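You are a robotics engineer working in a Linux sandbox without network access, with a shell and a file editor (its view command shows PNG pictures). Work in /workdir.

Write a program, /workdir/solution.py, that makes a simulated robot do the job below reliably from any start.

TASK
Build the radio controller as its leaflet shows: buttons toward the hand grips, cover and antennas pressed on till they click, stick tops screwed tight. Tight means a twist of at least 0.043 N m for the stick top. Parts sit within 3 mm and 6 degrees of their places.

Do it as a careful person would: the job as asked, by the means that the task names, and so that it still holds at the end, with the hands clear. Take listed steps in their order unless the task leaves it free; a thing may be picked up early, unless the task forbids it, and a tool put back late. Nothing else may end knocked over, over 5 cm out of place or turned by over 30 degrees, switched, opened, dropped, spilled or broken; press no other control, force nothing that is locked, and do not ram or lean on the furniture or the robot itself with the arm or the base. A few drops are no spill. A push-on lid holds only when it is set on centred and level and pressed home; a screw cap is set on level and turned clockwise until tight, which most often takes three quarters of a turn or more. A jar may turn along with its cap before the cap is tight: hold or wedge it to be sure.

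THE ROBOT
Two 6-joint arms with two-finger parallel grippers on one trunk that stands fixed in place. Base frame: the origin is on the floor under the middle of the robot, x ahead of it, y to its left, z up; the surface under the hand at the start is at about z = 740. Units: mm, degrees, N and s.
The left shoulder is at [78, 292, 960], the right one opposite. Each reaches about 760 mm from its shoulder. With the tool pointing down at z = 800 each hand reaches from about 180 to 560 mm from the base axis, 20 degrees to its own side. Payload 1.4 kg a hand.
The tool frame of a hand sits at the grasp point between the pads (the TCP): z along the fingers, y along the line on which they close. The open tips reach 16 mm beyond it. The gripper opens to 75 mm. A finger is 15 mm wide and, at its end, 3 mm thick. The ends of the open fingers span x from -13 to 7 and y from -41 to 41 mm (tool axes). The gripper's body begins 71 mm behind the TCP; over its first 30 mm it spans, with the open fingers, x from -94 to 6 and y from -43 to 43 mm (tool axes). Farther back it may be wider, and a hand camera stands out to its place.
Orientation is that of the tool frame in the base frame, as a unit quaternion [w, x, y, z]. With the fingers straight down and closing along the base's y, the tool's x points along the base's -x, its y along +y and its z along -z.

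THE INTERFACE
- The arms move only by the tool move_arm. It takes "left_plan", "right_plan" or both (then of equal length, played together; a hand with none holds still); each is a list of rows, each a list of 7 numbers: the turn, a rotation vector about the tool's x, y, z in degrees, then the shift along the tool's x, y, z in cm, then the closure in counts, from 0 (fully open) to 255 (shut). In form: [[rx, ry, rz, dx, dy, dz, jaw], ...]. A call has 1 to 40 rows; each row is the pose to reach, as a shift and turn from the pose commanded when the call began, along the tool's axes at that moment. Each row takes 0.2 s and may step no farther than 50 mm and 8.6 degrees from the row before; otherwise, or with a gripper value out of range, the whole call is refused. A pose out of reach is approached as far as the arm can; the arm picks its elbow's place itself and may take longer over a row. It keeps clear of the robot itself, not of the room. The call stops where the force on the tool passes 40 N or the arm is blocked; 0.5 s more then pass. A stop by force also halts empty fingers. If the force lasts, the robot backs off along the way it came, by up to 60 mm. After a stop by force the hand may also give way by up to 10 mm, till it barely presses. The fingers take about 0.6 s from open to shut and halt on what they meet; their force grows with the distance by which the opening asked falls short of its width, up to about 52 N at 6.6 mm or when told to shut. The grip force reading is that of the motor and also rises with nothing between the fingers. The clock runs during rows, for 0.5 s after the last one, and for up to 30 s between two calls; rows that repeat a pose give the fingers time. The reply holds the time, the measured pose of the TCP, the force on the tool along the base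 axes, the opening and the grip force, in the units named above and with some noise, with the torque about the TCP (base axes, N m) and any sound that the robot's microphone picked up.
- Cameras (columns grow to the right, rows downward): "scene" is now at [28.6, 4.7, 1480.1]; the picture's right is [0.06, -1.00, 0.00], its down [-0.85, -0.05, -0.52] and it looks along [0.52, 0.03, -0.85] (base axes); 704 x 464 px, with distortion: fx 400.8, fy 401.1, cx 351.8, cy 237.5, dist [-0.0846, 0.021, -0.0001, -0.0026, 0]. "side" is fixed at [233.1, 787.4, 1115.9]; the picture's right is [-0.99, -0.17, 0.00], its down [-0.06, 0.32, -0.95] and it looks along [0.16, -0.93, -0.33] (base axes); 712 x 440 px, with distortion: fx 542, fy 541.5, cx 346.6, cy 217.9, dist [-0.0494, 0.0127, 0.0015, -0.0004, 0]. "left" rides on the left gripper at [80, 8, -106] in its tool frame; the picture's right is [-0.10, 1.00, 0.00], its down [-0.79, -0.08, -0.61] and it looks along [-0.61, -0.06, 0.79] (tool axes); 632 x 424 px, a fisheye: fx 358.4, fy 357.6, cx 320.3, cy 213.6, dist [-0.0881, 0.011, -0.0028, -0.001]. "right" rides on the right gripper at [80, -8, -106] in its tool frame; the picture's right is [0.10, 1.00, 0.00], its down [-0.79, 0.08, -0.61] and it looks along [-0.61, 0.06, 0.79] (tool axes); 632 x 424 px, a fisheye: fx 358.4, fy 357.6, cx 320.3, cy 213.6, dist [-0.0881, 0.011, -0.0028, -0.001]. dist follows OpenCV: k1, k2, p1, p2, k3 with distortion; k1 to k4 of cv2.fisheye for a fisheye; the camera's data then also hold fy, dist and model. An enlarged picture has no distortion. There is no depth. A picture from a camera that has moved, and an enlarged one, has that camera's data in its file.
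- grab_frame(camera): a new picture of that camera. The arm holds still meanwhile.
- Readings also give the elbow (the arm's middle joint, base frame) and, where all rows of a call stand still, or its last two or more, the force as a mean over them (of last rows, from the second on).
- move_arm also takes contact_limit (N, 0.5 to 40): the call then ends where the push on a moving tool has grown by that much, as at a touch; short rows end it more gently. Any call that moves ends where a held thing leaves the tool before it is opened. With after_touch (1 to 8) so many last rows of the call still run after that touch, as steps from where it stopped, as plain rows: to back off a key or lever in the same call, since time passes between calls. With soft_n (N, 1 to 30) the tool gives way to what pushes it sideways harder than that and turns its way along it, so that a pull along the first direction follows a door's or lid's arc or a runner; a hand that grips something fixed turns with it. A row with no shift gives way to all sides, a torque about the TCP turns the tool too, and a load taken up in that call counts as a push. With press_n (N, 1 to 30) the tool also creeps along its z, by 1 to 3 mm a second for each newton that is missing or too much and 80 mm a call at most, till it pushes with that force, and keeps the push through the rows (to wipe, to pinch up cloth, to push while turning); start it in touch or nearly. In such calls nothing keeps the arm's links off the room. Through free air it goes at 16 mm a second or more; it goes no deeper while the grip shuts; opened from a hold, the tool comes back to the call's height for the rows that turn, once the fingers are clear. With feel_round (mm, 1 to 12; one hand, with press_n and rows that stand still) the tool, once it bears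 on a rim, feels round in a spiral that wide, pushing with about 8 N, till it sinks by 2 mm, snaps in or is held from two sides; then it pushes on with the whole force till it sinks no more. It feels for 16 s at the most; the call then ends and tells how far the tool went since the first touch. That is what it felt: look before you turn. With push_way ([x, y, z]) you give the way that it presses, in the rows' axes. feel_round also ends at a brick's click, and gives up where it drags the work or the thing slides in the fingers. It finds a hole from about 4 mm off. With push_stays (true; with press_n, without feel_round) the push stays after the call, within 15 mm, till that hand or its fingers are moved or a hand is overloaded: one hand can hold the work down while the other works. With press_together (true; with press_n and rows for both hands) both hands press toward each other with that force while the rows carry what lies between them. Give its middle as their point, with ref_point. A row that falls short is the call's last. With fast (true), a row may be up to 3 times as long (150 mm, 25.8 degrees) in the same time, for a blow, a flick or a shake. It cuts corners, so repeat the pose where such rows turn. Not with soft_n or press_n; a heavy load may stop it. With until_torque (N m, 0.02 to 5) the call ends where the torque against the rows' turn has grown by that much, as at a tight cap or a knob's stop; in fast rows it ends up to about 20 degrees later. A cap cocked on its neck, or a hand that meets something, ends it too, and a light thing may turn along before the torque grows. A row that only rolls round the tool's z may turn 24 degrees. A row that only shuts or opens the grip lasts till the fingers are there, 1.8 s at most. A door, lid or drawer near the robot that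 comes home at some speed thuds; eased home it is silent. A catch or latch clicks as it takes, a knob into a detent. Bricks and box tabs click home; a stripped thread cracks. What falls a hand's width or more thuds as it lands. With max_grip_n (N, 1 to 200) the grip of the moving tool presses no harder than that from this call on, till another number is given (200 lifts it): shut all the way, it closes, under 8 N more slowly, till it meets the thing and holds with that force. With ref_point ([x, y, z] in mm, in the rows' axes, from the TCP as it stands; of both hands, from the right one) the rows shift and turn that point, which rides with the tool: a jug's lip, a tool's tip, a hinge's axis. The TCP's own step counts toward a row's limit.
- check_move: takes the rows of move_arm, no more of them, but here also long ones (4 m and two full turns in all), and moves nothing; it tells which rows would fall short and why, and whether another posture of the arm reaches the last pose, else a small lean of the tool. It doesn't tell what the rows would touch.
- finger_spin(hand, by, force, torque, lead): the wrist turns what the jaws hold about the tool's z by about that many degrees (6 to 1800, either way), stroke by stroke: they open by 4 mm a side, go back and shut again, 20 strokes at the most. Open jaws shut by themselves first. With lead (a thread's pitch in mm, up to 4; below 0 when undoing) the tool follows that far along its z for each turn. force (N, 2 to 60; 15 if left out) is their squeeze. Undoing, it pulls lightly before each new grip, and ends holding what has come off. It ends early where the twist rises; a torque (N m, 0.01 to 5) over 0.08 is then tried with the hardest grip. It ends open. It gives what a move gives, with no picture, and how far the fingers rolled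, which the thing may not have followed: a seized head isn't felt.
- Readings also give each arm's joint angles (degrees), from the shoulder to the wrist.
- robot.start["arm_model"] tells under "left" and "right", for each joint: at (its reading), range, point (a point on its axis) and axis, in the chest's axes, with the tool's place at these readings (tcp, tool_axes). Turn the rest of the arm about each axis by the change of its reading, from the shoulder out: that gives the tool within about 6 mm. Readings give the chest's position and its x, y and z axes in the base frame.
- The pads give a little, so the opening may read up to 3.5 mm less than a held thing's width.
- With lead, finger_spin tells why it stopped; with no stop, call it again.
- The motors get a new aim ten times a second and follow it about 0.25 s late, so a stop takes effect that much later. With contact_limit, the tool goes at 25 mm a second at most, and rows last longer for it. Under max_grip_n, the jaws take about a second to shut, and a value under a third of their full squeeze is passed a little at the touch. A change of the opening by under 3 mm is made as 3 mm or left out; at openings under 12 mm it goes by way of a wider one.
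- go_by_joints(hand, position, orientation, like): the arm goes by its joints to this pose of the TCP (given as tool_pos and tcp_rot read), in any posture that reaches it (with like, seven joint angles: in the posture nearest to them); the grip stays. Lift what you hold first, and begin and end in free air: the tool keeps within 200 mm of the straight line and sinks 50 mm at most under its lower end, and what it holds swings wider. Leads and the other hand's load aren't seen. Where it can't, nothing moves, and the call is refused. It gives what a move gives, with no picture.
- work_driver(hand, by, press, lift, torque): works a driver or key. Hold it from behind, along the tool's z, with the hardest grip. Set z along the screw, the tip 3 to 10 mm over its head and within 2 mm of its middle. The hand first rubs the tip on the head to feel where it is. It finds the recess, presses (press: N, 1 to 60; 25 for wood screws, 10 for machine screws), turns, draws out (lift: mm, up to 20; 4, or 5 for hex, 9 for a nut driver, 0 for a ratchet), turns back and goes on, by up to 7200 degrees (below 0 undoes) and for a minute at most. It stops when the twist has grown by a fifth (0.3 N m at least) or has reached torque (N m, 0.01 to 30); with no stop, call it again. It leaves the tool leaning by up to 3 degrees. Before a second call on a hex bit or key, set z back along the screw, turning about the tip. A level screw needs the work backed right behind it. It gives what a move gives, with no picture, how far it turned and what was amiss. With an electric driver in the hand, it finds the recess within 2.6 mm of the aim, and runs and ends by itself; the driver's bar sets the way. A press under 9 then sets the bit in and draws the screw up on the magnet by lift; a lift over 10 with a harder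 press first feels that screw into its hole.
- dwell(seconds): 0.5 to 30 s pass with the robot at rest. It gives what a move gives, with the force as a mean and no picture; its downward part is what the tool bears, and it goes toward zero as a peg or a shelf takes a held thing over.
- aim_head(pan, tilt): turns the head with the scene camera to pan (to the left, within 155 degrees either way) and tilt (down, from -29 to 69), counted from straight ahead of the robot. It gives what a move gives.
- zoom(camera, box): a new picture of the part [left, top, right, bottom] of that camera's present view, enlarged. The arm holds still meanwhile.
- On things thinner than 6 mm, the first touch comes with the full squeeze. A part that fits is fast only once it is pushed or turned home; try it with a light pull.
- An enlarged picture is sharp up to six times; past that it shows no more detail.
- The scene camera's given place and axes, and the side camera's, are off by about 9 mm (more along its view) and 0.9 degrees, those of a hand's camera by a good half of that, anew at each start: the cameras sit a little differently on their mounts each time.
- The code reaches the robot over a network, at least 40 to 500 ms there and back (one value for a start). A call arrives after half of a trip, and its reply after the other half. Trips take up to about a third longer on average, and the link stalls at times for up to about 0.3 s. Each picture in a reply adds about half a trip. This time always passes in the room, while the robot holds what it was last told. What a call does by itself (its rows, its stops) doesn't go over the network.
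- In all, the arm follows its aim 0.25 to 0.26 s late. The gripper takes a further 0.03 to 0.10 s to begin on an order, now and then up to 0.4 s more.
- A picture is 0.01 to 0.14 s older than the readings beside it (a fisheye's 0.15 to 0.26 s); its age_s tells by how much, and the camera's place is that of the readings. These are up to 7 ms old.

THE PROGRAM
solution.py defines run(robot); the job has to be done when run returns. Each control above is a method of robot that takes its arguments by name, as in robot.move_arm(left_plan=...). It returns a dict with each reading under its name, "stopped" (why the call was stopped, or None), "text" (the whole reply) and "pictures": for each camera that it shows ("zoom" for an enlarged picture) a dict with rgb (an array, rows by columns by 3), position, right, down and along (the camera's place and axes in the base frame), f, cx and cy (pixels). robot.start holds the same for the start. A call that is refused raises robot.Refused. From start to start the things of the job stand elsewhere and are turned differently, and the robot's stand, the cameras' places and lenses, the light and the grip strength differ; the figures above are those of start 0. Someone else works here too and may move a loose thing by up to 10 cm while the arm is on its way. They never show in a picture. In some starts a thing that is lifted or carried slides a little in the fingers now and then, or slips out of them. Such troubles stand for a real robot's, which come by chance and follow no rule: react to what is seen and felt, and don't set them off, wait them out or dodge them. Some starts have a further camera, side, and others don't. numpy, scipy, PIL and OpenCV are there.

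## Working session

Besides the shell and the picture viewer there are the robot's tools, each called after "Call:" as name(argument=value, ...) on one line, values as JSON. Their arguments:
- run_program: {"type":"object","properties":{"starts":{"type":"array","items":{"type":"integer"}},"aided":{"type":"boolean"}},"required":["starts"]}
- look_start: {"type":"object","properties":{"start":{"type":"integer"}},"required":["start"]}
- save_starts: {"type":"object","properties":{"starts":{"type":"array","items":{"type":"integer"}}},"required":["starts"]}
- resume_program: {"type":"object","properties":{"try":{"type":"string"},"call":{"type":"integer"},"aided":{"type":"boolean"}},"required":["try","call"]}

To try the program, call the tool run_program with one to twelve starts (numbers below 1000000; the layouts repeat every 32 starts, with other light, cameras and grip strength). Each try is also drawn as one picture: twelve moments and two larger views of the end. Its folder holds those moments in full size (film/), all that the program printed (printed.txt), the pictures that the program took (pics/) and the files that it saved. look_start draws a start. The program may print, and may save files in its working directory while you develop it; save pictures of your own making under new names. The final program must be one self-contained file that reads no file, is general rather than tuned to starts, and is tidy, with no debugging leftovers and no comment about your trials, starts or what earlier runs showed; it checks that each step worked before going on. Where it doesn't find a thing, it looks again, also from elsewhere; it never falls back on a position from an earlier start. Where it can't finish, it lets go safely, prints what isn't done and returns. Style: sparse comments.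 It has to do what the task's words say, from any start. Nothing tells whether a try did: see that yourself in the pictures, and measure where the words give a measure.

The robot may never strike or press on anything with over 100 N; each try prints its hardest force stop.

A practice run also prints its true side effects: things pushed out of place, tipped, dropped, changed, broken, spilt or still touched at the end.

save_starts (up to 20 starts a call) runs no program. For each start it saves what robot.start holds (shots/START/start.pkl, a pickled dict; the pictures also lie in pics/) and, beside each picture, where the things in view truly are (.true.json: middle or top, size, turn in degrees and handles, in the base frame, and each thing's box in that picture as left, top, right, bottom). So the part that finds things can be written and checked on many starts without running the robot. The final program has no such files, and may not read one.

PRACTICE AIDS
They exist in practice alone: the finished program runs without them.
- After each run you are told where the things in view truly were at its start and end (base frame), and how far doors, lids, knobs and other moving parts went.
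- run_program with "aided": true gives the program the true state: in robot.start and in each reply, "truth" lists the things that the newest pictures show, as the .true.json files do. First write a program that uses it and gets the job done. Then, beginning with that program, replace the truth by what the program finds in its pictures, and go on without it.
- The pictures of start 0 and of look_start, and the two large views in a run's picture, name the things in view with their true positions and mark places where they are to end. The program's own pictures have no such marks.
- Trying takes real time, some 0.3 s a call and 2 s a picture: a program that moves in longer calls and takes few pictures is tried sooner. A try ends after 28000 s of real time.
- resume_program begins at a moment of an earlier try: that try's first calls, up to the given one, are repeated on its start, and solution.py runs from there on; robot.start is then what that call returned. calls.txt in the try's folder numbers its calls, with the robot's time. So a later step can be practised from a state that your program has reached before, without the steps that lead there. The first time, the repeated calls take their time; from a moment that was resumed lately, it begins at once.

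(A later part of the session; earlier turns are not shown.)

```bash
cd /workdir/dev; cat src/k_job.py
```

```text
# --------------------------------------------------------------------- job

LOOKOUTS = ((30, 260), (25, 380, 20), (55, 330), (0, 260), (0, 380, 20), (45, 420, 20), (-25, 300))
# Pushes in N, tried one after another.
REST, SLIDE, CLICK = (4,), (4, 8, 14), (8, 16, 22, 28, 33)
# Grip in N on a stick top, and the twist in N m that it must show, with a margin for the joints' friction.
SCREW_GRIP, TIGHT = 25, 0.075
# The cost of a way above which it is worth setting other parts aside.
AWKWARD = 9
SEATED = spread_of((0.25, 0.25, 0.15), (0.15, 0.15, 0.5))


class Step:
    """A part goes to a seat on a base, which it first touches `entry` mm above the seat."""

    def __init__(self, title, kind, base, seat, entry, pushes):
        self.title, self.kind, self.base, self.seat, self.entry, self.pushes = title, kind, base, flat(*seat), entry, pushes
        self.part, self.tries = None, 0

    def goal(self, part):
        """The seat's pose, turned as near to the part as fits."""
        T, period = self.base.pose() @ self.seat, part.shape.period or 1e-6
        return T @ flat(0, 0, period * round(yaw_of(inv(T) @ part.pose()) / period), 0)

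    def error(self, part):
        return offset(self.goal(part), part.pose())

    def within(self, height, lean):
        error, aside = self.error(self.part), 2.2 if self.part.shape.period and not self.part.fast else 5
        return norm(error[:2]) < aside and -THREAD - 2 < error[2] < height and norm(error[3:]) < lean

    def held(self):
        return self.part is not None and isinstance(self.part.parent, Arm)

    def entered(self):
        return self.within(self.entry - 2.3, 9)

    def seated(self):
        return self.within(1.8, 4)

    def done(self):
        return self.part is not None and self.part.built and (self.part.fast or self.pushes is SLIDE)


def steps_of_leaflet(world):
    shell, sides, depth = world.shell, ('red', 'blue'), DECK - FLOOR
    steps = [Step(f'{side} gimbal', side, shell, (*POCKETS[side], 0, FLOOR), depth, SLIDE) for side in sides]
    steps += [Step('battery', 'battery', shell, (*POCKETS['battery'], 90, FLOOR), depth, SLIDE),
              Step('radio module', 'module', shell, (*POCKETS['module'], 0, FLOOR), depth, SLIDE),
              Step('cover', 'cover', shell, (0, 0, 0, DECK), 11, CLICK)]
    steps += [Step(f'top of the {side} stick', 'top', world.all(side)[0], (0, 0, 0, SHOULDER + THREAD),
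                   STEM_TIP - SHOULDER - THREAD, REST) for side in sides]
    return steps + [Step(f'antenna by the {side} stick', 'antenna', shell, (*peg, 0, DECK), 8.8, CLICK)
                    for side, peg in zip(sides, PEGS)]


class Job:
    def __init__(self, robot):
        self.world = World(robot.start)
        self.eyes, self.motion = Eyes(robot, self.world), Motion(robot, self.world)
        self.steps = steps_of_leaflet(self.world)
        self.step = self.hold = self.origin = None

    def todo(self):
        return [step for step in self.steps if not step.done()]

    def park(self, hand):
        goal = berth(self.world, hand)
        if gap_between(self.world.arms[hand].pose(), goal)[0] > 25:
            self.motion.travel(hand, goal)

    def viewpoints(self, thing):
        """Cameras to look with: as they stand, then from near the thing's last place, then from all round."""
        yield from self.world.cameras
        places = [(hand, lookout(hand, *place)) for place, hand in grid(LOOKOUTS, HANDS)]
        if thing.placed:
            hands = sorted(HANDS, key=lambda hand: norm(thing.middle() - BASE[hand]))
            places[:0] = [(hand, lookout_over(hand, thing.middle())) for hand in hands]
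        for hand, pose in places:
            try:
                self.park(other(hand))
                self.motion.travel(hand, pose)
            except Trouble:
                continue
            yield from (hand, 'scene')

    def survey(self):
        world, landmarks = self.world, (self.world.shell, self.world.cover)
        for hand in HANDS:
            self.eyes.calibrate(hand)
        for camera in ('scene', *HANDS):
            self.eyes.scan(camera, landmarks)
        for hand in HANDS:
            with contextlib.suppress(Trouble):
                self.motion.travel(hand, lookout(hand, *LOOKOUTS[0]), 45)
            self.eyes.calibrate(hand)
        for camera in ('scene', *HANDS):
            self.eyes.scan(camera, landmarks)
        with contextlib.suppress(Stuck):
            self.seek(world.things)

    def seek(self, needed):
        """Look from one place after another till the needed things are found."""
        things = self.world.things
        for n, camera in enumerate(self.viewpoints(min(needed, key=lambda t: t.found))):
            self.eyes.scan(camera)
            if all(t.found for t in (things if n < 2 else needed)):
                return
            for thing in needed:
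                thing.astray |= n > 2 and thing.placed and not thing.found and thing.kind in HOLDS
        raise Stuck(f'the {min(needed, key=lambda t: t.found).kind} is not to be seen')

    def watch(self, camera, point, radius):
        """Track the shell and the parts in and over it. Each gets 1 if it fits, or else minus the share that should show."""
        world, view, signs = self.world, self.eyes.zoom(camera, point, radius), collections.defaultdict(int)
        things = filter(None, world.with_parts(world.shell) + [world.held(camera)]) if view else ()
        shares, anchored = {thing: self.eyes.shows(view, thing) for thing in things}, False
        for thing in sorted(shares, key=lambda t: -shares[t] * t.shape.size[0]):
            rigid = thing.fixed or thing is world.shell
            fits = shares[thing] > 0.1 and bool(self.eyes.track(view, thing, not (rigid and anchored)))
            signs[thing], anchored = 1 if fits else -min(shares[thing], 1), anchored or fits and rigid
        return signs

    def sees(self, hand, part):
        if part.parent is self.world.shell:
            return self.watch(hand, part.middle(), part.shape.radius + 40)[part] > 0
        return bool(self.eyes.track(self.eyes.zoom(hand, part.middle(), part.shape.radius + 14), part))

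    def confirm(self, part):
        doubt = 0
        for camera in self.viewpoints(part):
            sign = self.watch(camera, part.middle(), part.shape.radius + 50)[part]
            doubt -= sign
            if sign > 0 or doubt > 2.5:
                return sign > 0
        return False

    def inspect(self, part):
        """Look at a part that lies loose on the shell till it is known how it lies."""
        for camera in itertools.islice(self.viewpoints(part), 8):
            self.watch(camera, part.middle(), part.shape.radius + 50)
            if np.trace(self.world.expect(self.world.shell, part)[1][:3, :3]) < 2:
                return

    def audit(self, camera, newest):
        """Check that the newest part, and those that could have come loose, sit in their seats."""
        world = self.world
        if not world.shell.found:
            self.seek([world.shell])
        signs, covered = self.watch(camera, newest.middle(), 85), world.cover.built
        for step in self.steps:
            part = step.part
            if part and part.built and (part is newest or not covered):
                if signs[part] < (1 if part is newest else -0.6) and not self.confirm(part):
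                    world.lose(part)
                part.built = part.found and step.seated()
                part.fixed = step.done()
                if part is newest or not part.built:
                    say('RESULT', part.kind, step.error(part), part.found, part.built, part.fast)
                if part.fixed:
                    home = raised(step.goal(part), -THREAD * (part.kind == 'top'))
                    world.put(part, world.shell, inv(world.shell.pose()) @ home, SEATED)

    def headroom(self, part, tool):
        """How far the tool has to rise for the fingers to be clear of the part."""
        return max(part.heights().max() - apply(tool, PAD)[:, 2].min(), 0) + 8

    def reach_for(self, part, hold):
        """Bring the open fingers round a part."""
        world, motion, hand, arm = self.world, self.motion, hold.hand, self.world.arms[hold.hand]

        def tool(height):
            return raised(part.pose() @ hold.grasp.T, height)

        def look():
            if not self.sees(hand, part):
                if not part.built:
                    world.lose(part)
                raise Trouble(f'the {part.kind} is not seen where it was')
        world.relabel(part, flat(0, 0, yaw_of(inv(part.pose()) @ hold.pose @ hold.twist), 0))
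        self.park(other(hand))
        self.hold, clear = hold, self.headroom(part, tool(0))
        motion.travel(hand, tool(clear + 15), hold.opening())
        before = [t.middle() for t in world.things]
        self.eyes.scan(hand)
        if not part.found or max(norm(t.middle() - p) for t, p in zip(world.things, before)) > 12:
            raise Trouble('things have been moved')
        for height in (clear, 0):
            world.jostle(world.shell if part.parent is world.shell else part, 1.5, 1.5)
            look()
            motion.follow(hand, [Space(world, hand).eased(tool(height))])
        look()
        for near in (2, 2, 2.5, 3.5, 5):
            say('before grip', offset(tool(0), arm.pose()))
            if gap_between(arm.pose(), tool(0))[0] < near:
                return
            motion.follow(hand, [tool(0)])
        raise Trouble(f'the fingers do not get round the {part.kind}')

    def take(self, step, hold):
        part, grasp, arm = step.part, hold.grasp, self.world.arms[hold.hand]
        say('PLAN take', part.kind, hold.hand, grasp.tilt, grasp.width, grasp.slack, grasp.skew, grasp.roll, round(hold.cost, 1), part.lies())
        self.reach_for(part, hold)
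        self.motion.grip(hold.hand, 0)
        if not -5 < arm.gap - grasp.width < 2 + grasp.slack:
            raise Trouble(f'the fingers missed the {part.kind}')
        self.hold = self.origin = Hold(0, hold.hand, grasp, part.pose(), np.eye(4), hold.spare)
        entered = step.entered()
        self.world.pinch(part, arm, grasp)
        if entered:
            return self.push_home(step)
        part.fast = False
        self.motion.rise(hold.hand, 22)

    def in_hand(self, part):
        """The hold on a part as it now sits in the fingers. One that can't be made out is only fit to set it down."""
        hand, grasp, gap = self.hold.hand, copy.copy(self.hold.grasp), part.parent.gap
        if not self.sees(hand, part) or abs(gap + 1 - grasp.width) > 3:
            grasp.width, grasp.slack = gap + 1, 1
        say('held', offset(grasp.T, inv(part.T)), gap, grasp.slack)
        if max(np.divide(gap_between(grasp.T, inv(part.T)), (4, 6))) > 1:
            grasp.T, grasp.slack = inv(part.T), min(grasp.slack, 1)
        return Hold(0, hand, grasp)

    def let_go(self, part):
        hand, arm = self.hold.hand, self.world.arms[self.hold.hand]
        self.motion.relax(hand)
        self.motion.grip(hand, self.hold.grasp.width + self.hold.spare)
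        self.motion.rise(hand, self.headroom(part, arm.pose()) + 8)

    def set_down(self, part):
        world, motion, hold, hand = self.world, self.motion, self.hold, self.hold.hand

        def tool(height):
            return raised(hold.pose @ hold.twist, height) @ inv(part.T)
        motion.travel(hand, tool(20))
        self.sees(hand, part)
        motion.follow(hand, [tool(-1)], 6, free=False)
        motion.press(hand, part.middle(), 2, 2)
        world.stand(part, hold.pose, 3, 3, LYING if lean_of(hold.pose) > 3 else STANDING)
        self.let_go(part)
        if not self.sees(hand, part):
            part.astray = True
            world.lose(part)

    def look_at_seat(self, step, radius=60):
        part, shell = step.part, self.world.shell
        point = (part.pose()[:3, 3] + apply(step.goal(part), (0, 0, step.entry + 10))) / 2
        signs = self.watch(self.hold.hand, point, max(radius, part.shape.radius + 15))
        if all(signs[thing] < 1 for thing in self.world.with_parts(shell)):
            self.world.lose(shell)
            raise Trouble('the shell is not seen where it was')

    def steer(self, step, height, pace, aside=(0, 0)):
        tool = step.goal(step.part) @ frame((*aside, height)) @ inv(step.part.T)
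        self.motion.follow(self.hold.hand, [tool], pace, free=height > step.entry)

    def enter(self, step):
        """Guide a held part by sight into the mouth of its seat."""
        world, hold, part, entry = self.world, self.hold, step.part, step.entry
        height = STEM_TIP if part is world.cover else entry + 22
        self.motion.travel(hold.hand, raised(hold.pose @ hold.twist, height) @ inv(part.T))
        world.jostle(world.shell, 1.5, 1)
        self.look_at_seat(step, 100)
        aside = np.zeros(2)
        for _ in range(5):
            for height in (10, 4):
                self.steer(step, entry + height, 8, aside)
                self.look_at_seat(step)
                say('hover', height, step.error(part))
            self.steer(step, entry - 4, 3, aside)
            for _ in range(2):
                say('in', step.error(part), part.parent.force)
                if not step.entered():
                    self.steer(step, entry - 5, 1.5, aside - 1.2 * unit(step.error(part)[:2]))
            world.jostle(world.shell, 0.5, 0.3)
            self.look_at_seat(step)
            say('seen', step.error(part))
            if step.entered():
                return
            aside = 0.6 * aside - 0.8 * unit(step.error(part)[:2])
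        raise Trouble(f'the {step.title} does not find its seat')

    def push(self, step):
        """Press harder and harder till the part clicks or is seen to be all the way down. Returns whether it is."""
        motion, part, hand, clicks = self.motion, step.part, self.hold.hand, self.motion.clicks
        self.steer(step, min(step.error(part)[2], 0) - 1.5, 3)
        for force in step.pushes:
            with contextlib.suppress(Trouble):
                motion.press(hand, part.middle(), force)
            say('press', force, part.parent.force, step.error(part))
            if motion.clicks > clicks or abs(part.parent.gap + 1 - self.hold.grasp.width) > 3:
                return motion.clicks > clicks
            if step.pushes is not CLICK or force == CLICK[-1]:
                motion.relax(hand)
                self.look_at_seat(step)
                say('depth', step.error(part))
                if step.error(part)[2] < 0.8:
                    return True
        return False

    def push_home(self, step):
        world, part, hand = self.world, step.part, self.hold.hand
        with contextlib.suppress(Trouble):
            part.fast |= self.push(step) and step.pushes is CLICK
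            self.motion.relax(hand)
        dragged = min(norm(step.error(part)[:2]), 10)
        world.put(part, world.shell, inv(world.shell.pose()) @ step.goal(part), spread_of(1.5, 2))
        world.jostle(world.shell, 1 + dragged, 0.6 + dragged / 2)
        part.built = True
        self.let_go(part)
        self.audit(hand, part)
        if not part.built or step.pushes is CLICK and not part.fast:
            raise Trouble(f'the {step.title} is not home yet')

    def screw(self, step):
        """Turn a stick top clockwise, at last in short strokes, till it is down and keeps taking the twist."""
        world, motion, top = self.world, self.motion, step.part
        hold, sweep = Planner(world, top).strokes()
        say('STROKES', hold.hand, hold.grasp.tilt, sweep, hold.cost)
        self.reach_for(top, hold)
        hand, end = hold.hand, yaw_of(top.pose()) - sweep

        def stroke(first, last):
            x, y, z = top.pose()[:3, 3]
            return [flat(x, y, end + angle, z - 1) @ hold.grasp.T for angle in np.linspace(first, last, 30)[1:]]

        def thread_left():
            return step.error(top)[2] + THREAD
        firm, turned, looked, loose = 0, 0, 0, [0]
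        while turned < 360 * (THREAD / PITCH + 3):
            motion.grip(hand, 0, SCREW_GRIP)
            if not -4 < world.arms[hand].gap - hold.grasp.width < 2:
                raise Trouble('the fingers missed the stick top')
            motion.follow(hand, stroke(sweep, 0), free=False)
            twist, turned = motion.twist(hand, top.middle()), turned + sweep
            top.T = raised(top.T, -np.clip(thread_left() - 0.3, 0, PITCH * sweep / 360))
            say('stroke', turned, round(twist, 3), round(thread_left(), 2), world.arms[hand].force, world.arms[hand].gap)
            motion.grip(hand, hold.opening())
            if twist > TIGHT or turned - looked > 400:
                looked = turned
                world.jostle(world.shell, 1, 1)
                world.loosen(top, spread_of((0.1, 0.1, 0.5), 0.1))
                self.sees(hand, top)
            if thread_left() > 0.9:
                loose.append(twist)
            else:
                firm, sweep = max(firm + (1 if twist > max(TIGHT, np.median(loose) + 0.05) else -1), 0), min(sweep, 75)
            if firm == 3:
                top.fast = True
                self.let_go(top)
                return self.audit(hand, top)
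            motion.follow(hand, stroke(0, sweep))
        raise Trouble('the stick top does not get tight')

    def deliver(self, step):
        """Bring a held part to its seat, or to a place from where it can be brought there, or else back."""
        part = step.part
        if not self.world.shell.found:
            self.seek([self.world.shell])
        if not step.entered():
            way = Planner(self.world, part).plan(step.goal(part), self.in_hand(part), step is self.todo()[0])
            self.hold = way.leave or self.origin
            say('PLAN leave', part.kind, way.final, way.cost, self.hold.cost, self.hold.pose[:3, 3])
            if not way.final:
                return self.set_down(part)
            self.enter(step)
        self.push_home(step)

    def clearing(self, step, budget):
        """A later step and a way to set its part aside, such that this step then costs less than the budget."""
        world, part, goal = self.world, step.part, step.goal(step.part)

        def distance(thing):
            return min(norm((thing.pose() - T)[:2, 3]) for T in (part.pose(), goal)) - thing.shape.size[2]
        near = sorted((t for t in world.things if t.kind in HOLDS.keys() - {step.kind} and t.found
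                       and t.parent is world.room and distance(t) < 140), key=distance)
        if not near or Planner(world, part, near).plan(goal).cost + 4 >= budget:
            return None
        for group in [[t] for t in near] + [near]:
            rest = budget - 2 - Planner(world, part, group).plan(goal).cost
            for thing in group if rest > 2 else ():
                later = next(s for s in self.todo() if s.kind == thing.kind)
                way = Planner(world, thing).plan(later.goal(thing), due=False)
                if way.take and way.take.cost + way.leave.cost < rest:
                    later.part = thing
                    return later, way

    def advance(self, step):
        """Do the next thing that a step needs."""
        world, ways = self.world, {}
        if step.held():
            return self.deliver(step)
        self.hold = None
        parts = [step.part] if step.part and step.part.built else [t for t in world.all(step.kind) if not t.built]
        self.seek([world.shell] + parts)
        for part in sorted(parts, key=lambda t: norm(step.error(t)[:3]) * (0.2 if t is step.part else 1)):
            if part.parent is world.shell and not part.built:
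                self.inspect(part)
            step.part = part
            part.built = step.seated() and (part.fast or step.pushes is not CLICK)
            if part.built:
                world.attach(part, world.shell)
                return self.audit('scene', part) if step.done() else self.screw(step)
            ways[part] = Planner(world, part).plan(step.goal(part))
            if ways[part].cost < AWKWARD:
                return self.take(step, ways[part].take)
        step.part, way = min(ways.items(), key=lambda pair: pair[1].cost)
        self.step, way = self.clearing(step, min(way.cost, 99)) or (step, way)
        if way.take:
            return self.take(self.step, way.take)
        step.tries += 6
        if step.part.astray:
            world.lose(step.part)
        with contextlib.suppress(Stuck):
            self.seek(world.things)
        raise Trouble(f'there is no way to get hold of the {step.title}')

    def recover(self, step):
        """After trouble, see what has become of the part, and draw the hand back."""
        world, motion, part, hand = self.world, self.motion, step.part, self.hold.hand
        arm = world.arms[hand]
        part.mishaps.append((hand, self.hold.tool()))
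        motion.relax(hand)
        if part.parent is arm and arm.gap < 3:
            world.lose(part)
        elif part.parent is arm:
            if abs(arm.gap + 1 - self.hold.grasp.width) > 3:
                world.loosen(part, spread_in(part.T, (8, 1, 12), (3, 10, 5)))
                self.sees(hand, part)
            if step.entered():
                return
        elif motion.jaw[hand] == 255 and arm.gap > 3:
            motion.grip(hand, arm.gap + 8)
        motion.rise(hand, np.clip(TABLE + 80 - arm.pose()[2, 3], 12, 60))
        if part.built:
            self.audit(hand, part)

    def assemble(self):
        while todo := self.todo():
            self.step = max(todo, key=Step.held)
            self.step.tries += 1
            if self.step.tries > 30:
                raise Stuck(f'too many tries at the {self.step.title}')
            try:
                self.advance(self.step)
            except Trouble as trouble:
                print(f'{self.step.title}: {trouble}')
                say('TROUBLE', trouble)
                with contextlib.suppress(Trouble):
                    if self.hold:
                        self.recover(self.step)

    def retire(self):
        """Put down what is still held, and take the hands away."""
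        for step in self.steps:
            with contextlib.suppress(Trouble):
                if step.held():
                    if step.entered():
                        self.world.attach(step.part, self.world.shell)
                        self.let_go(step.part)
                    else:
                        self.hold = self.origin
                        self.set_down(step.part)
        for hand in HANDS * 2:
            with contextlib.suppress(Trouble):
                self.park(hand)


def run(robot):
    job = Job(robot)
    try:
        job.survey()
        job.assemble()
    except Stuck as reason:
        print(f'Stopped: {reason}.')
    finally:
        job.retire()
        todo = ', '.join(step.title for step in job.todo())
        print(f'Not done: {todo}.' if todo else 'The controller is built.')
```

```bash
cd /workdir/dev; cat src/a_head.py src/e_belief.py src/f_world.py
```

```text
import collections
import contextlib
import copy
import functools
import itertools

import cv2
import numpy as np
from scipy.linalg import block_diag
from scipy.spatial import ConvexHull
from scipy.spatial.transform import Rotation

HANDS = ('left', 'right')
TABLE = 740.0
UP = np.array([0.0, 0.0, 1.0])


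# ---------------------------------------------------------------- geometry

def turn(vec):
    return cv2.Rodrigues(np.radians(np.asarray(vec, float)))[0]


def turn_of(R):
    return Rotation.from_matrix(R[:3, :3]).as_rotvec(degrees=True)


def frame(p=(0, 0, 0), R=None):
    T = np.eye(4)
    T[:3, 3] = p
    if R is not None:
        T[:3, :3] = R
    return T


def flat(x, y, yaw=0.0, z=TABLE):
    return frame((x, y, z), turn((0, 0, yaw)))


def inv(T):
    return frame(-T[:3, :3].T @ T[:3, 3], T[:3, :3].T)


def apply(T, pts):
    return np.asarray(pts, float) @ T[:3, :3].T + T[:3, 3]


def raised(T, dz):
    return frame((0, 0, dz)) @ T


def yaw_of(T):
    return np.degrees(np.arctan2(T[1, 0] - T[0, 1], T[0, 0] + T[1, 1]))


def bearing(v):
    return np.degrees(np.arctan2(v[1], v[0]))


def lean_of(T):
    return np.degrees(np.arccos(np.clip(T[2, 2], -1, 1)))


def norm(v):
    return np.linalg.norm(v, axis=-1)


def unit(v):
    return v / np.maximum(norm(v), 1e-9)[..., None]


def gap_between(A, B):
    return norm(A[:3, 3] - B[:3, 3]), norm(turn_of(inv(A) @ B))


def blend(A, B, s):
    return frame(A[:3, 3] + s * (B[:3, 3] - A[:3, 3]), A[:3, :3] @ turn(s * turn_of(inv(A) @ B)))


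def ramp(x, zero, one):
    return np.clip((x - zero) / (one - zero), 0, 1)


def nudge(T, d):
    """T shifted by d[:3] mm and turned by d[3:] degrees in its own axes."""
    return T @ frame(d[:3], turn(d[3:]))


def offset(A, B):
    D = inv(A) @ B
    return np.r_[D[:3, 3], turn_of(D)]


def carry(T):
    """Matrix that restates a small nudge of a frame as the nudge of a frame T that rides on it."""
    Rt, (x, y, z) = T[:3, :3].T, T[:3, 3]
    M = np.zeros((6, 6))
    M[:3, :3] = M[3:, 3:] = Rt
    M[:3, 3:] = np.radians(Rt @ [[0, z, -y], [-z, 0, x], [y, -x, 0]])
    return M


def tool_down(p, heading, tilt=0.0):
    """Tool pose whose camera looks toward `heading`, with the fingers leaning that way by `tilt`."""
    return frame(p, turn((0, 0, heading)) @ turn((0, 180 - tilt, 0)))


# -------------------------------------------------------------- kinematics

BASE = {'left': np.array([60.0, 300.0, 960.0]), 'right': np.array([60.0, -300.0, 960.0])}
WRIST_TO_TCP = np.array([44.0, 0.0, 166.3])
FLIP = np.diag([-1.0, 1.0, -1.0])
UPPER, FORE, FORE_BEND, WRIST = 264.0, np.hypot(245, 60), np.degrees(np.arctan2(60, 245)), 74.0
JOINT_AXES = (2, 1, 1, 1, 0, 2)
JOINT_LOW = np.array([-148.0, -88, -76, -178, -88, -118])
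JOINT_HIGH = np.array([148.0, 118, 85, -2, 88, 118])


def joints_from_reading(hand, q):
    s = -1 if hand == 'left' else 1
    return np.array([s * q[0], q[1], q[3] - 90, q[4] - 90, -s * (q[5] - 90), -s * q[6]])


def joints_to_reading(hand, a):
    s = -1 if hand == 'left' else 1
    return [float(v) for v in (s * a[0], a[1], 0, a[2] + 90, a[3] + 90, 90 - s * a[4], -s * a[5])]


def chain(hand, a):
    """Frames of the six joints and of the tool."""
    steps = ((BASE[hand], (0, 0, a[0])), ((20, 0, 0), (0, a[1], 0)), ((0, 0, UPPER), (0, a[2], 0)),
             ((245, 0, 60), (0, a[3], 0)), ((0, 0, -WRIST), (a[4], 0, 0)), ((0, 0, 0), (0, 0, a[5])))
    T, out = np.eye(4), []
    for p, r in steps:
        T = T @ frame(p, turn(r))
        out.append(T)
    return out + [T @ frame(FLIP @ WRIST_TO_TCP, FLIP)]


def solve_arm(hand, T):
    """Joint angles for a tool pose, and how much reach is to spare in mm."""
    w = T[:3, 3] - T[:3, :3] @ WRIST_TO_TCP - BASE[hand]
    a0 = bearing(w)
    M = turn((0, 0, -a0)) @ T[:3, :3] @ FLIP
    pitch = np.arctan2(M[0, 2], M[2, 2])
    r, z = np.hypot(w[0], w[1]) - 20 + WRIST * np.sin(pitch), w[2] + WRIST * np.cos(pitch)
    span = np.hypot(r, z)
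    d = np.clip(span, 20, UPPER + FORE - 1e-6)
    a1 = np.degrees(np.arctan2(r, z) - np.arccos((UPPER ** 2 + d * d - FORE ** 2) / (2 * UPPER * d)))
    a2 = 90 + FORE_BEND - np.degrees(np.arccos((UPPER ** 2 + FORE ** 2 - d * d) / (2 * UPPER * FORE)))
    a = [a0, a1, a2, np.degrees(pitch) - a1 - a2, -np.degrees(np.arcsin(np.clip(M[1, 2], -1, 1))),
         np.degrees(np.arctan2(M[1, 0], M[1, 1]))]
    return np.array(a), UPPER + FORE - span


# ------------------------------------------------------------------ belief

def spread_of(shift, tilt):
    return np.diag(np.r_[np.ones(3) * shift, np.ones(3) * tilt] ** 2)


def spread_in(T, shift, tilt):
    """Covariance in a frame's own axes, for deviations given in the axes in which it has the pose T."""
    M = carry(frame(R=T[:3, :3]))
    return M @ spread_of(shift, tilt) @ M.T


class Node:
    """A frame that rides on another one at a roughly known pose."""

    def __init__(self, parent=None, T=np.eye(4)):
        self.parent, self.T, self.at = parent, T, slice(0, 0)

    def pose(self):
        return self.parent.pose() @ self.T if self.parent else self.T

    def slope(self, n):
        if not self.parent:
            return np.zeros((6, n))
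        J = carry(self.T) @ self.parent.slope(n)
        J[:, self.at] += np.eye(6)
        return J

    def shift(self, d):
        self.T = nudge(self.T, d)


class Arm(Node):
    """The true tool frame: the readings plus joint offsets, joint play, sag and a shift of the whole."""
    PLAY = np.array([0.11, 0.13, 0.11, 0.2, 0.25, 0.25])
    # Reach that is left unused, as an arm that is stretched straight keeps swinging.
    SPARE = 4.5

    def __init__(self, hand):
        super().__init__()
        self.hand, self.errors, self.links = hand, np.zeros(21), None
        self.joints, self.rounding, self.gap, self.force = None, None, None, None

    def prior(self):
        ahead = solve_arm(self.hand, tool_down(BASE[self.hand] + (340, 0, -100), 0))[0]
        A = np.diag(np.r_[0.6, 0.6, 0.6, 3, 3, 3, self.PLAY, 0.2, 0.25, 0.1, 1, 0.7, 0.2, 3, 3, 3])
        A[18:, :6] = -FLIP @ self.levers(chain(self.hand, ahead))[:3] @ A[:6, :6]
        return A @ A.T

    def read(self, reply):
        self.joints = joints_from_reading(self.hand, reply[self.hand + '_joint angles'])
        self.rounding = reply[self.hand + '_tool_pos'] - chain(self.hand, self.joints)[-1][:3, 3]
        self.gap, self.force = reply[self.hand + '_finger_gap'], np.array(reply[self.hand + '_force'])
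        self.links = None

    @staticmethod
    def loads(a):
        pitch, roll = np.radians([a[1:4].sum(), a[4]])
        return np.array([a[0] / 60, (a[1] - 30) / 30, a[2] / 30, np.sin(pitch), np.sin(roll), a[5] / 90])

    @staticmethod
    def levers(links):
        return np.array([carry(inv(T) @ links[-1])[:, 3 + k] for T, k in zip(links, JOINT_AXES)]).T

    def bend(self, a):
        return self.errors[:6] + self.errors[6:12] + self.errors[12:18] * self.loads(a)

    def pose(self):
        if self.links is None:
            shift = frame(self.errors[18:] + self.rounding)
            self.links = [shift @ T for T in chain(self.hand, self.joints + self.bend(self.joints))]
        return self.links[-1]

    def slope(self, n):
        J, R = np.zeros((6, n)), self.pose()[:3, :3]
        levers = self.levers(self.links)
        J[:, self.at] = np.hstack([levers, levers, levers * self.loads(self.joints), np.vstack([R.T, 0 * R])])
        return J

    def shift(self, d):
        self.errors, self.links = self.errors + d, None

    def joints_for(self, T):
        """Joint readings that truly put the tool at T, and the reach to spare."""
        a, spare = solve_arm(self.hand, frame(-self.errors[18:]) @ T)
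        return a - self.bend(a - self.bend(a)), spare

    def within_reach(self, T):
        outward = unit((apply(T, -WRIST_TO_TCP) - BASE[self.hand]) * [1, 1, 0])
        for _ in range(4):
            short = self.SPARE - self.joints_for(T)[1]
            if short < 0:
                break
            T = frame(-1.15 * (short + 0.1) * outward) @ T
        return T


class Belief:
    """Kalman filter over all nodes."""

    def __init__(self):
        self.nodes, self.P = [], np.zeros((0, 0))

    def add(self, node, spread):
        node.at = slice(len(self.P), len(self.P) + len(spread))
        self.P = block_diag(self.P, spread) if self.nodes else spread
        self.nodes.append(node)
        return node

    def relative(self, a, b):
        T, n = inv(a.pose()) @ b.pose(), len(self.P)
        return T, b.slope(n) - carry(T) @ a.slope(n)

    def expect(self, a, b):
        T, J = self.relative(a, b)
        return T, J @ self.P @ J.T

    def surprise(self, a, b, fit):
        T, S = self.expect(a, b)
        r = fit.misfit(T)
        return r @ np.linalg.solve(fit.root @ S @ fit.root.T + np.eye(len(r)), r)

    def observe(self, a, b, fit):
        total = np.zeros(len(self.P))
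        for _ in range(3):
            T, J = self.relative(a, b)
            H = fit.root @ J
            K = np.linalg.solve(H @ self.P @ H.T + np.eye(len(H)), H @ self.P).T
            step = K @ (H @ total - fit.misfit(T)) - total
            total += step
            for node in self.nodes:
                node.shift(step[node.at])
        A = np.eye(len(self.P)) - K @ H
        self.P = A @ self.P @ A.T + K @ K.T

    def attach(self, node, parent):
        A = np.eye(len(self.P))
        node.T, A[node.at] = self.relative(parent, node)
        node.parent, self.P = parent, A @ self.P @ A.T

    def relabel(self, node, D):
        """Swap a symmetric thing's frame for another that fits it as well."""
        A = np.eye(len(self.P))
        A[node.at, node.at] = carry(D)
        node.T, self.P = node.T @ D, A @ self.P @ A.T

    def put(self, node, parent, T, spread):
        node.parent, node.T = parent, T
        self.P[node.at] = self.P[:, node.at] = 0
        self.loosen(node, spread)

    def loosen(self, node, spread):
        self.P[node.at, node.at] += spread

    def shake(self, arm, keep):
        """After a move only the share `keep` of the joints' play is as before."""
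        play = np.arange(6, 12) + arm.at.start
        self.P[play] *= keep
        self.P[:, play] *= keep
        self.P[play, play] += (1 - keep ** 2) * arm.PLAY ** 2
        arm.shift(np.r_[np.zeros(6), (keep - 1) * arm.errors[6:12], np.zeros(9)])


# ------------------------------------------------------------------- world

SHAPES = {'shell': shell_shape(), 'cover': cover_shape(), 'red': gimbal_shape('red'), 'blue': gimbal_shape('blue'),
          'battery': battery_shape(), 'module': module_shape(), 'strip': strip_shape(), 'antenna': antenna_shape(),
          'top': top_shape(), 'leaflet': leaflet_shape()}
STRIP_TOP = 8.0
TABLE_SPOTS = np.dstack(np.meshgrid(np.arange(100, 1000, 3.5), np.arange(-700, 700, 3.5), TABLE))
# How far a thing's height and lean may be off, in mm and degrees.
STANDING, LYING, PERCHED = (0.1, 0.05), (0.7, 1.5), (10, 15)


class Thing(Node):
    """`placed`: an obstacle. `found`: its pose is known. `astray`: it may have fallen. `built`: in its seat.
    `fast`: clicked or tight. `fixed`: seen to be home, so that it moves only with the shell."""

    def __init__(self, kind, room):
        super().__init__(room)
        self.kind, self.shape = kind, SHAPES[kind]
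        self.placed = self.found = self.astray = self.built = self.fast = self.fixed = False
        self.mishaps, self.vain_looks = [], 0

    def middle(self):
        return apply(self.pose(), self.shape.middle)

    def heights(self):
        return self.shape.heights(self.pose())

    def hides(self, eye, point):
        back = inv(self.pose())
        return self.shape.hides(apply(back, eye), apply(back, [point]))[0]

    def lies(self):
        return lean_of(self.pose()) > 48


class World(Belief):
    def __init__(self, start):
        super().__init__()
        self.room, self.arms, self.cameras = Node(), {hand: Arm(hand) for hand in HANDS}, {}
        for arm in self.arms.values():
            self.add(arm, arm.prior()).read(start)
        for name, pic in start['pictures'].items():
            mount = self.arms.get(name, self.room)
            spread = spread_of(4.5, 0.45) if name in HANDS else spread_of(7, 0.6)
            self.cameras[name] = self.add(Node(mount, inv(mount.pose()) @ pose_of_picture(pic)), spread)
        *self.things, self.leaflet = [self.add(Thing(kind, self.room), np.eye(6))
                                      for kind in SHAPES for _ in range(2 if kind in ('antenna', 'top') else 1)]
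        self.shell, self.cover, self.strip = (self.all(kind)[0] for kind in ('shell', 'cover', 'strip'))
        self.mat, self.bumps = np.zeros((0, 2)), 0
        self.open_air = np.vstack([oblong(920, 520, 60)] + [a.pose()[:2, 3] + circle(118) for a in self.arms.values()])

    def all(self, kind):
        return [t for t in self.things if t.kind == kind]

    def held(self, hand):
        return next((t for t in self.things if t.parent is self.arms.get(hand)), None)

    def stand(self, thing, T, shift, yaw, play=STANDING):
        self.put(thing, self.room, T, spread_in(T, (shift, shift, play[0]), (play[1], play[1], yaw)))
        thing.placed = thing.found = True

    def jostle(self, thing, shift, yaw):
        self.loosen(thing, spread_in(thing.pose(), (shift, shift, 0), (0, 0, yaw)))

    def lose(self, thing):
        """The thing has to be sought again. Until then the place where it last stood stays an obstacle."""
        thing.astray |= thing.parent is not self.room
        thing.placed = not isinstance(thing.parent, Arm)
        thing.found = thing.built = thing.fixed = False
        self.attach(thing, self.room)

    def with_parts(self, thing):
        return [thing] + [t for t in self.things if t.parent is thing]

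    def nearest(self, pts):
        return min((t.shape.distance(apply(inv(t.pose()), pts)).min() for t in self.things if t.found), default=np.inf)

    def lay_mat(self, seen):
        """Outline the mat from the table spots where it shows. It is an oblong, of which corners may be hidden."""
        seen = cv2.morphologyEx(seen.astype(np.uint8), cv2.MORPH_OPEN, np.ones((7, 7), np.uint8)) > 0
        if seen.any():
            rim = cv2.convexHull(TABLE_SPOTS[seen][:, :2].astype(np.float32))
            box = cv2.boxPoints(cv2.minAreaRect(rim))
            self.mat = box if cv2.contourArea(box) < 1.5 * cv2.contourArea(rim) else rim[:, 0]

    def inland(self, pts):
        """How far points lie within the part of the table that is known."""
        rim = ConvexHull(np.vstack([self.mat] + [t.pose()[:2, 3] + circle(20, n=8) for t in self.things
                                                 if t.placed and t.parent is self.room])).equations
        return -(pts @ rim[:, :2].T + rim[:, 2]).max(-1)

    def pinch(self, part, arm, grasp):
        """The closed fingers centre a part and turn its sides toward their pads."""
        self.attach(part, arm)
        point, skew, M = grasp.point, abs(grasp.skew) / 2, carry(frame(-grasp.point))
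        turns = abs(grasp.roll) * (np.abs(np.cross(UP, grasp.across)) + 0.12) + skew * UP
        spread = spread_in(part.T, (0.6 + skew / 5, 4, 0.5), (3, 1, 4)) + spread_of(0, turns)
        self.loosen(part, M @ spread @ M.T)
        across = grasp.across if part.shape.period else unit(part.T[1, :3] * [1, 1, 0])
        T = frame(R=turn(np.degrees(np.cross(part.T[:3, :3] @ across, (0, 1, 0)))) @ part.T[:3, :3])
        T[:3, 3] = apply(part.T, point) * [1, 0, 1] - apply(T, point)
        rows = [np.r_[across, np.radians(np.cross(point, across))] / (0.3 + skew / 10),
                np.r_[0, 0, 0, np.cross(UP, across)] / 0.5, np.r_[0, 0, 0, UP] / (0.5 + skew)]
        self.observe(arm, part, Fit(T, np.array(rows)))
```

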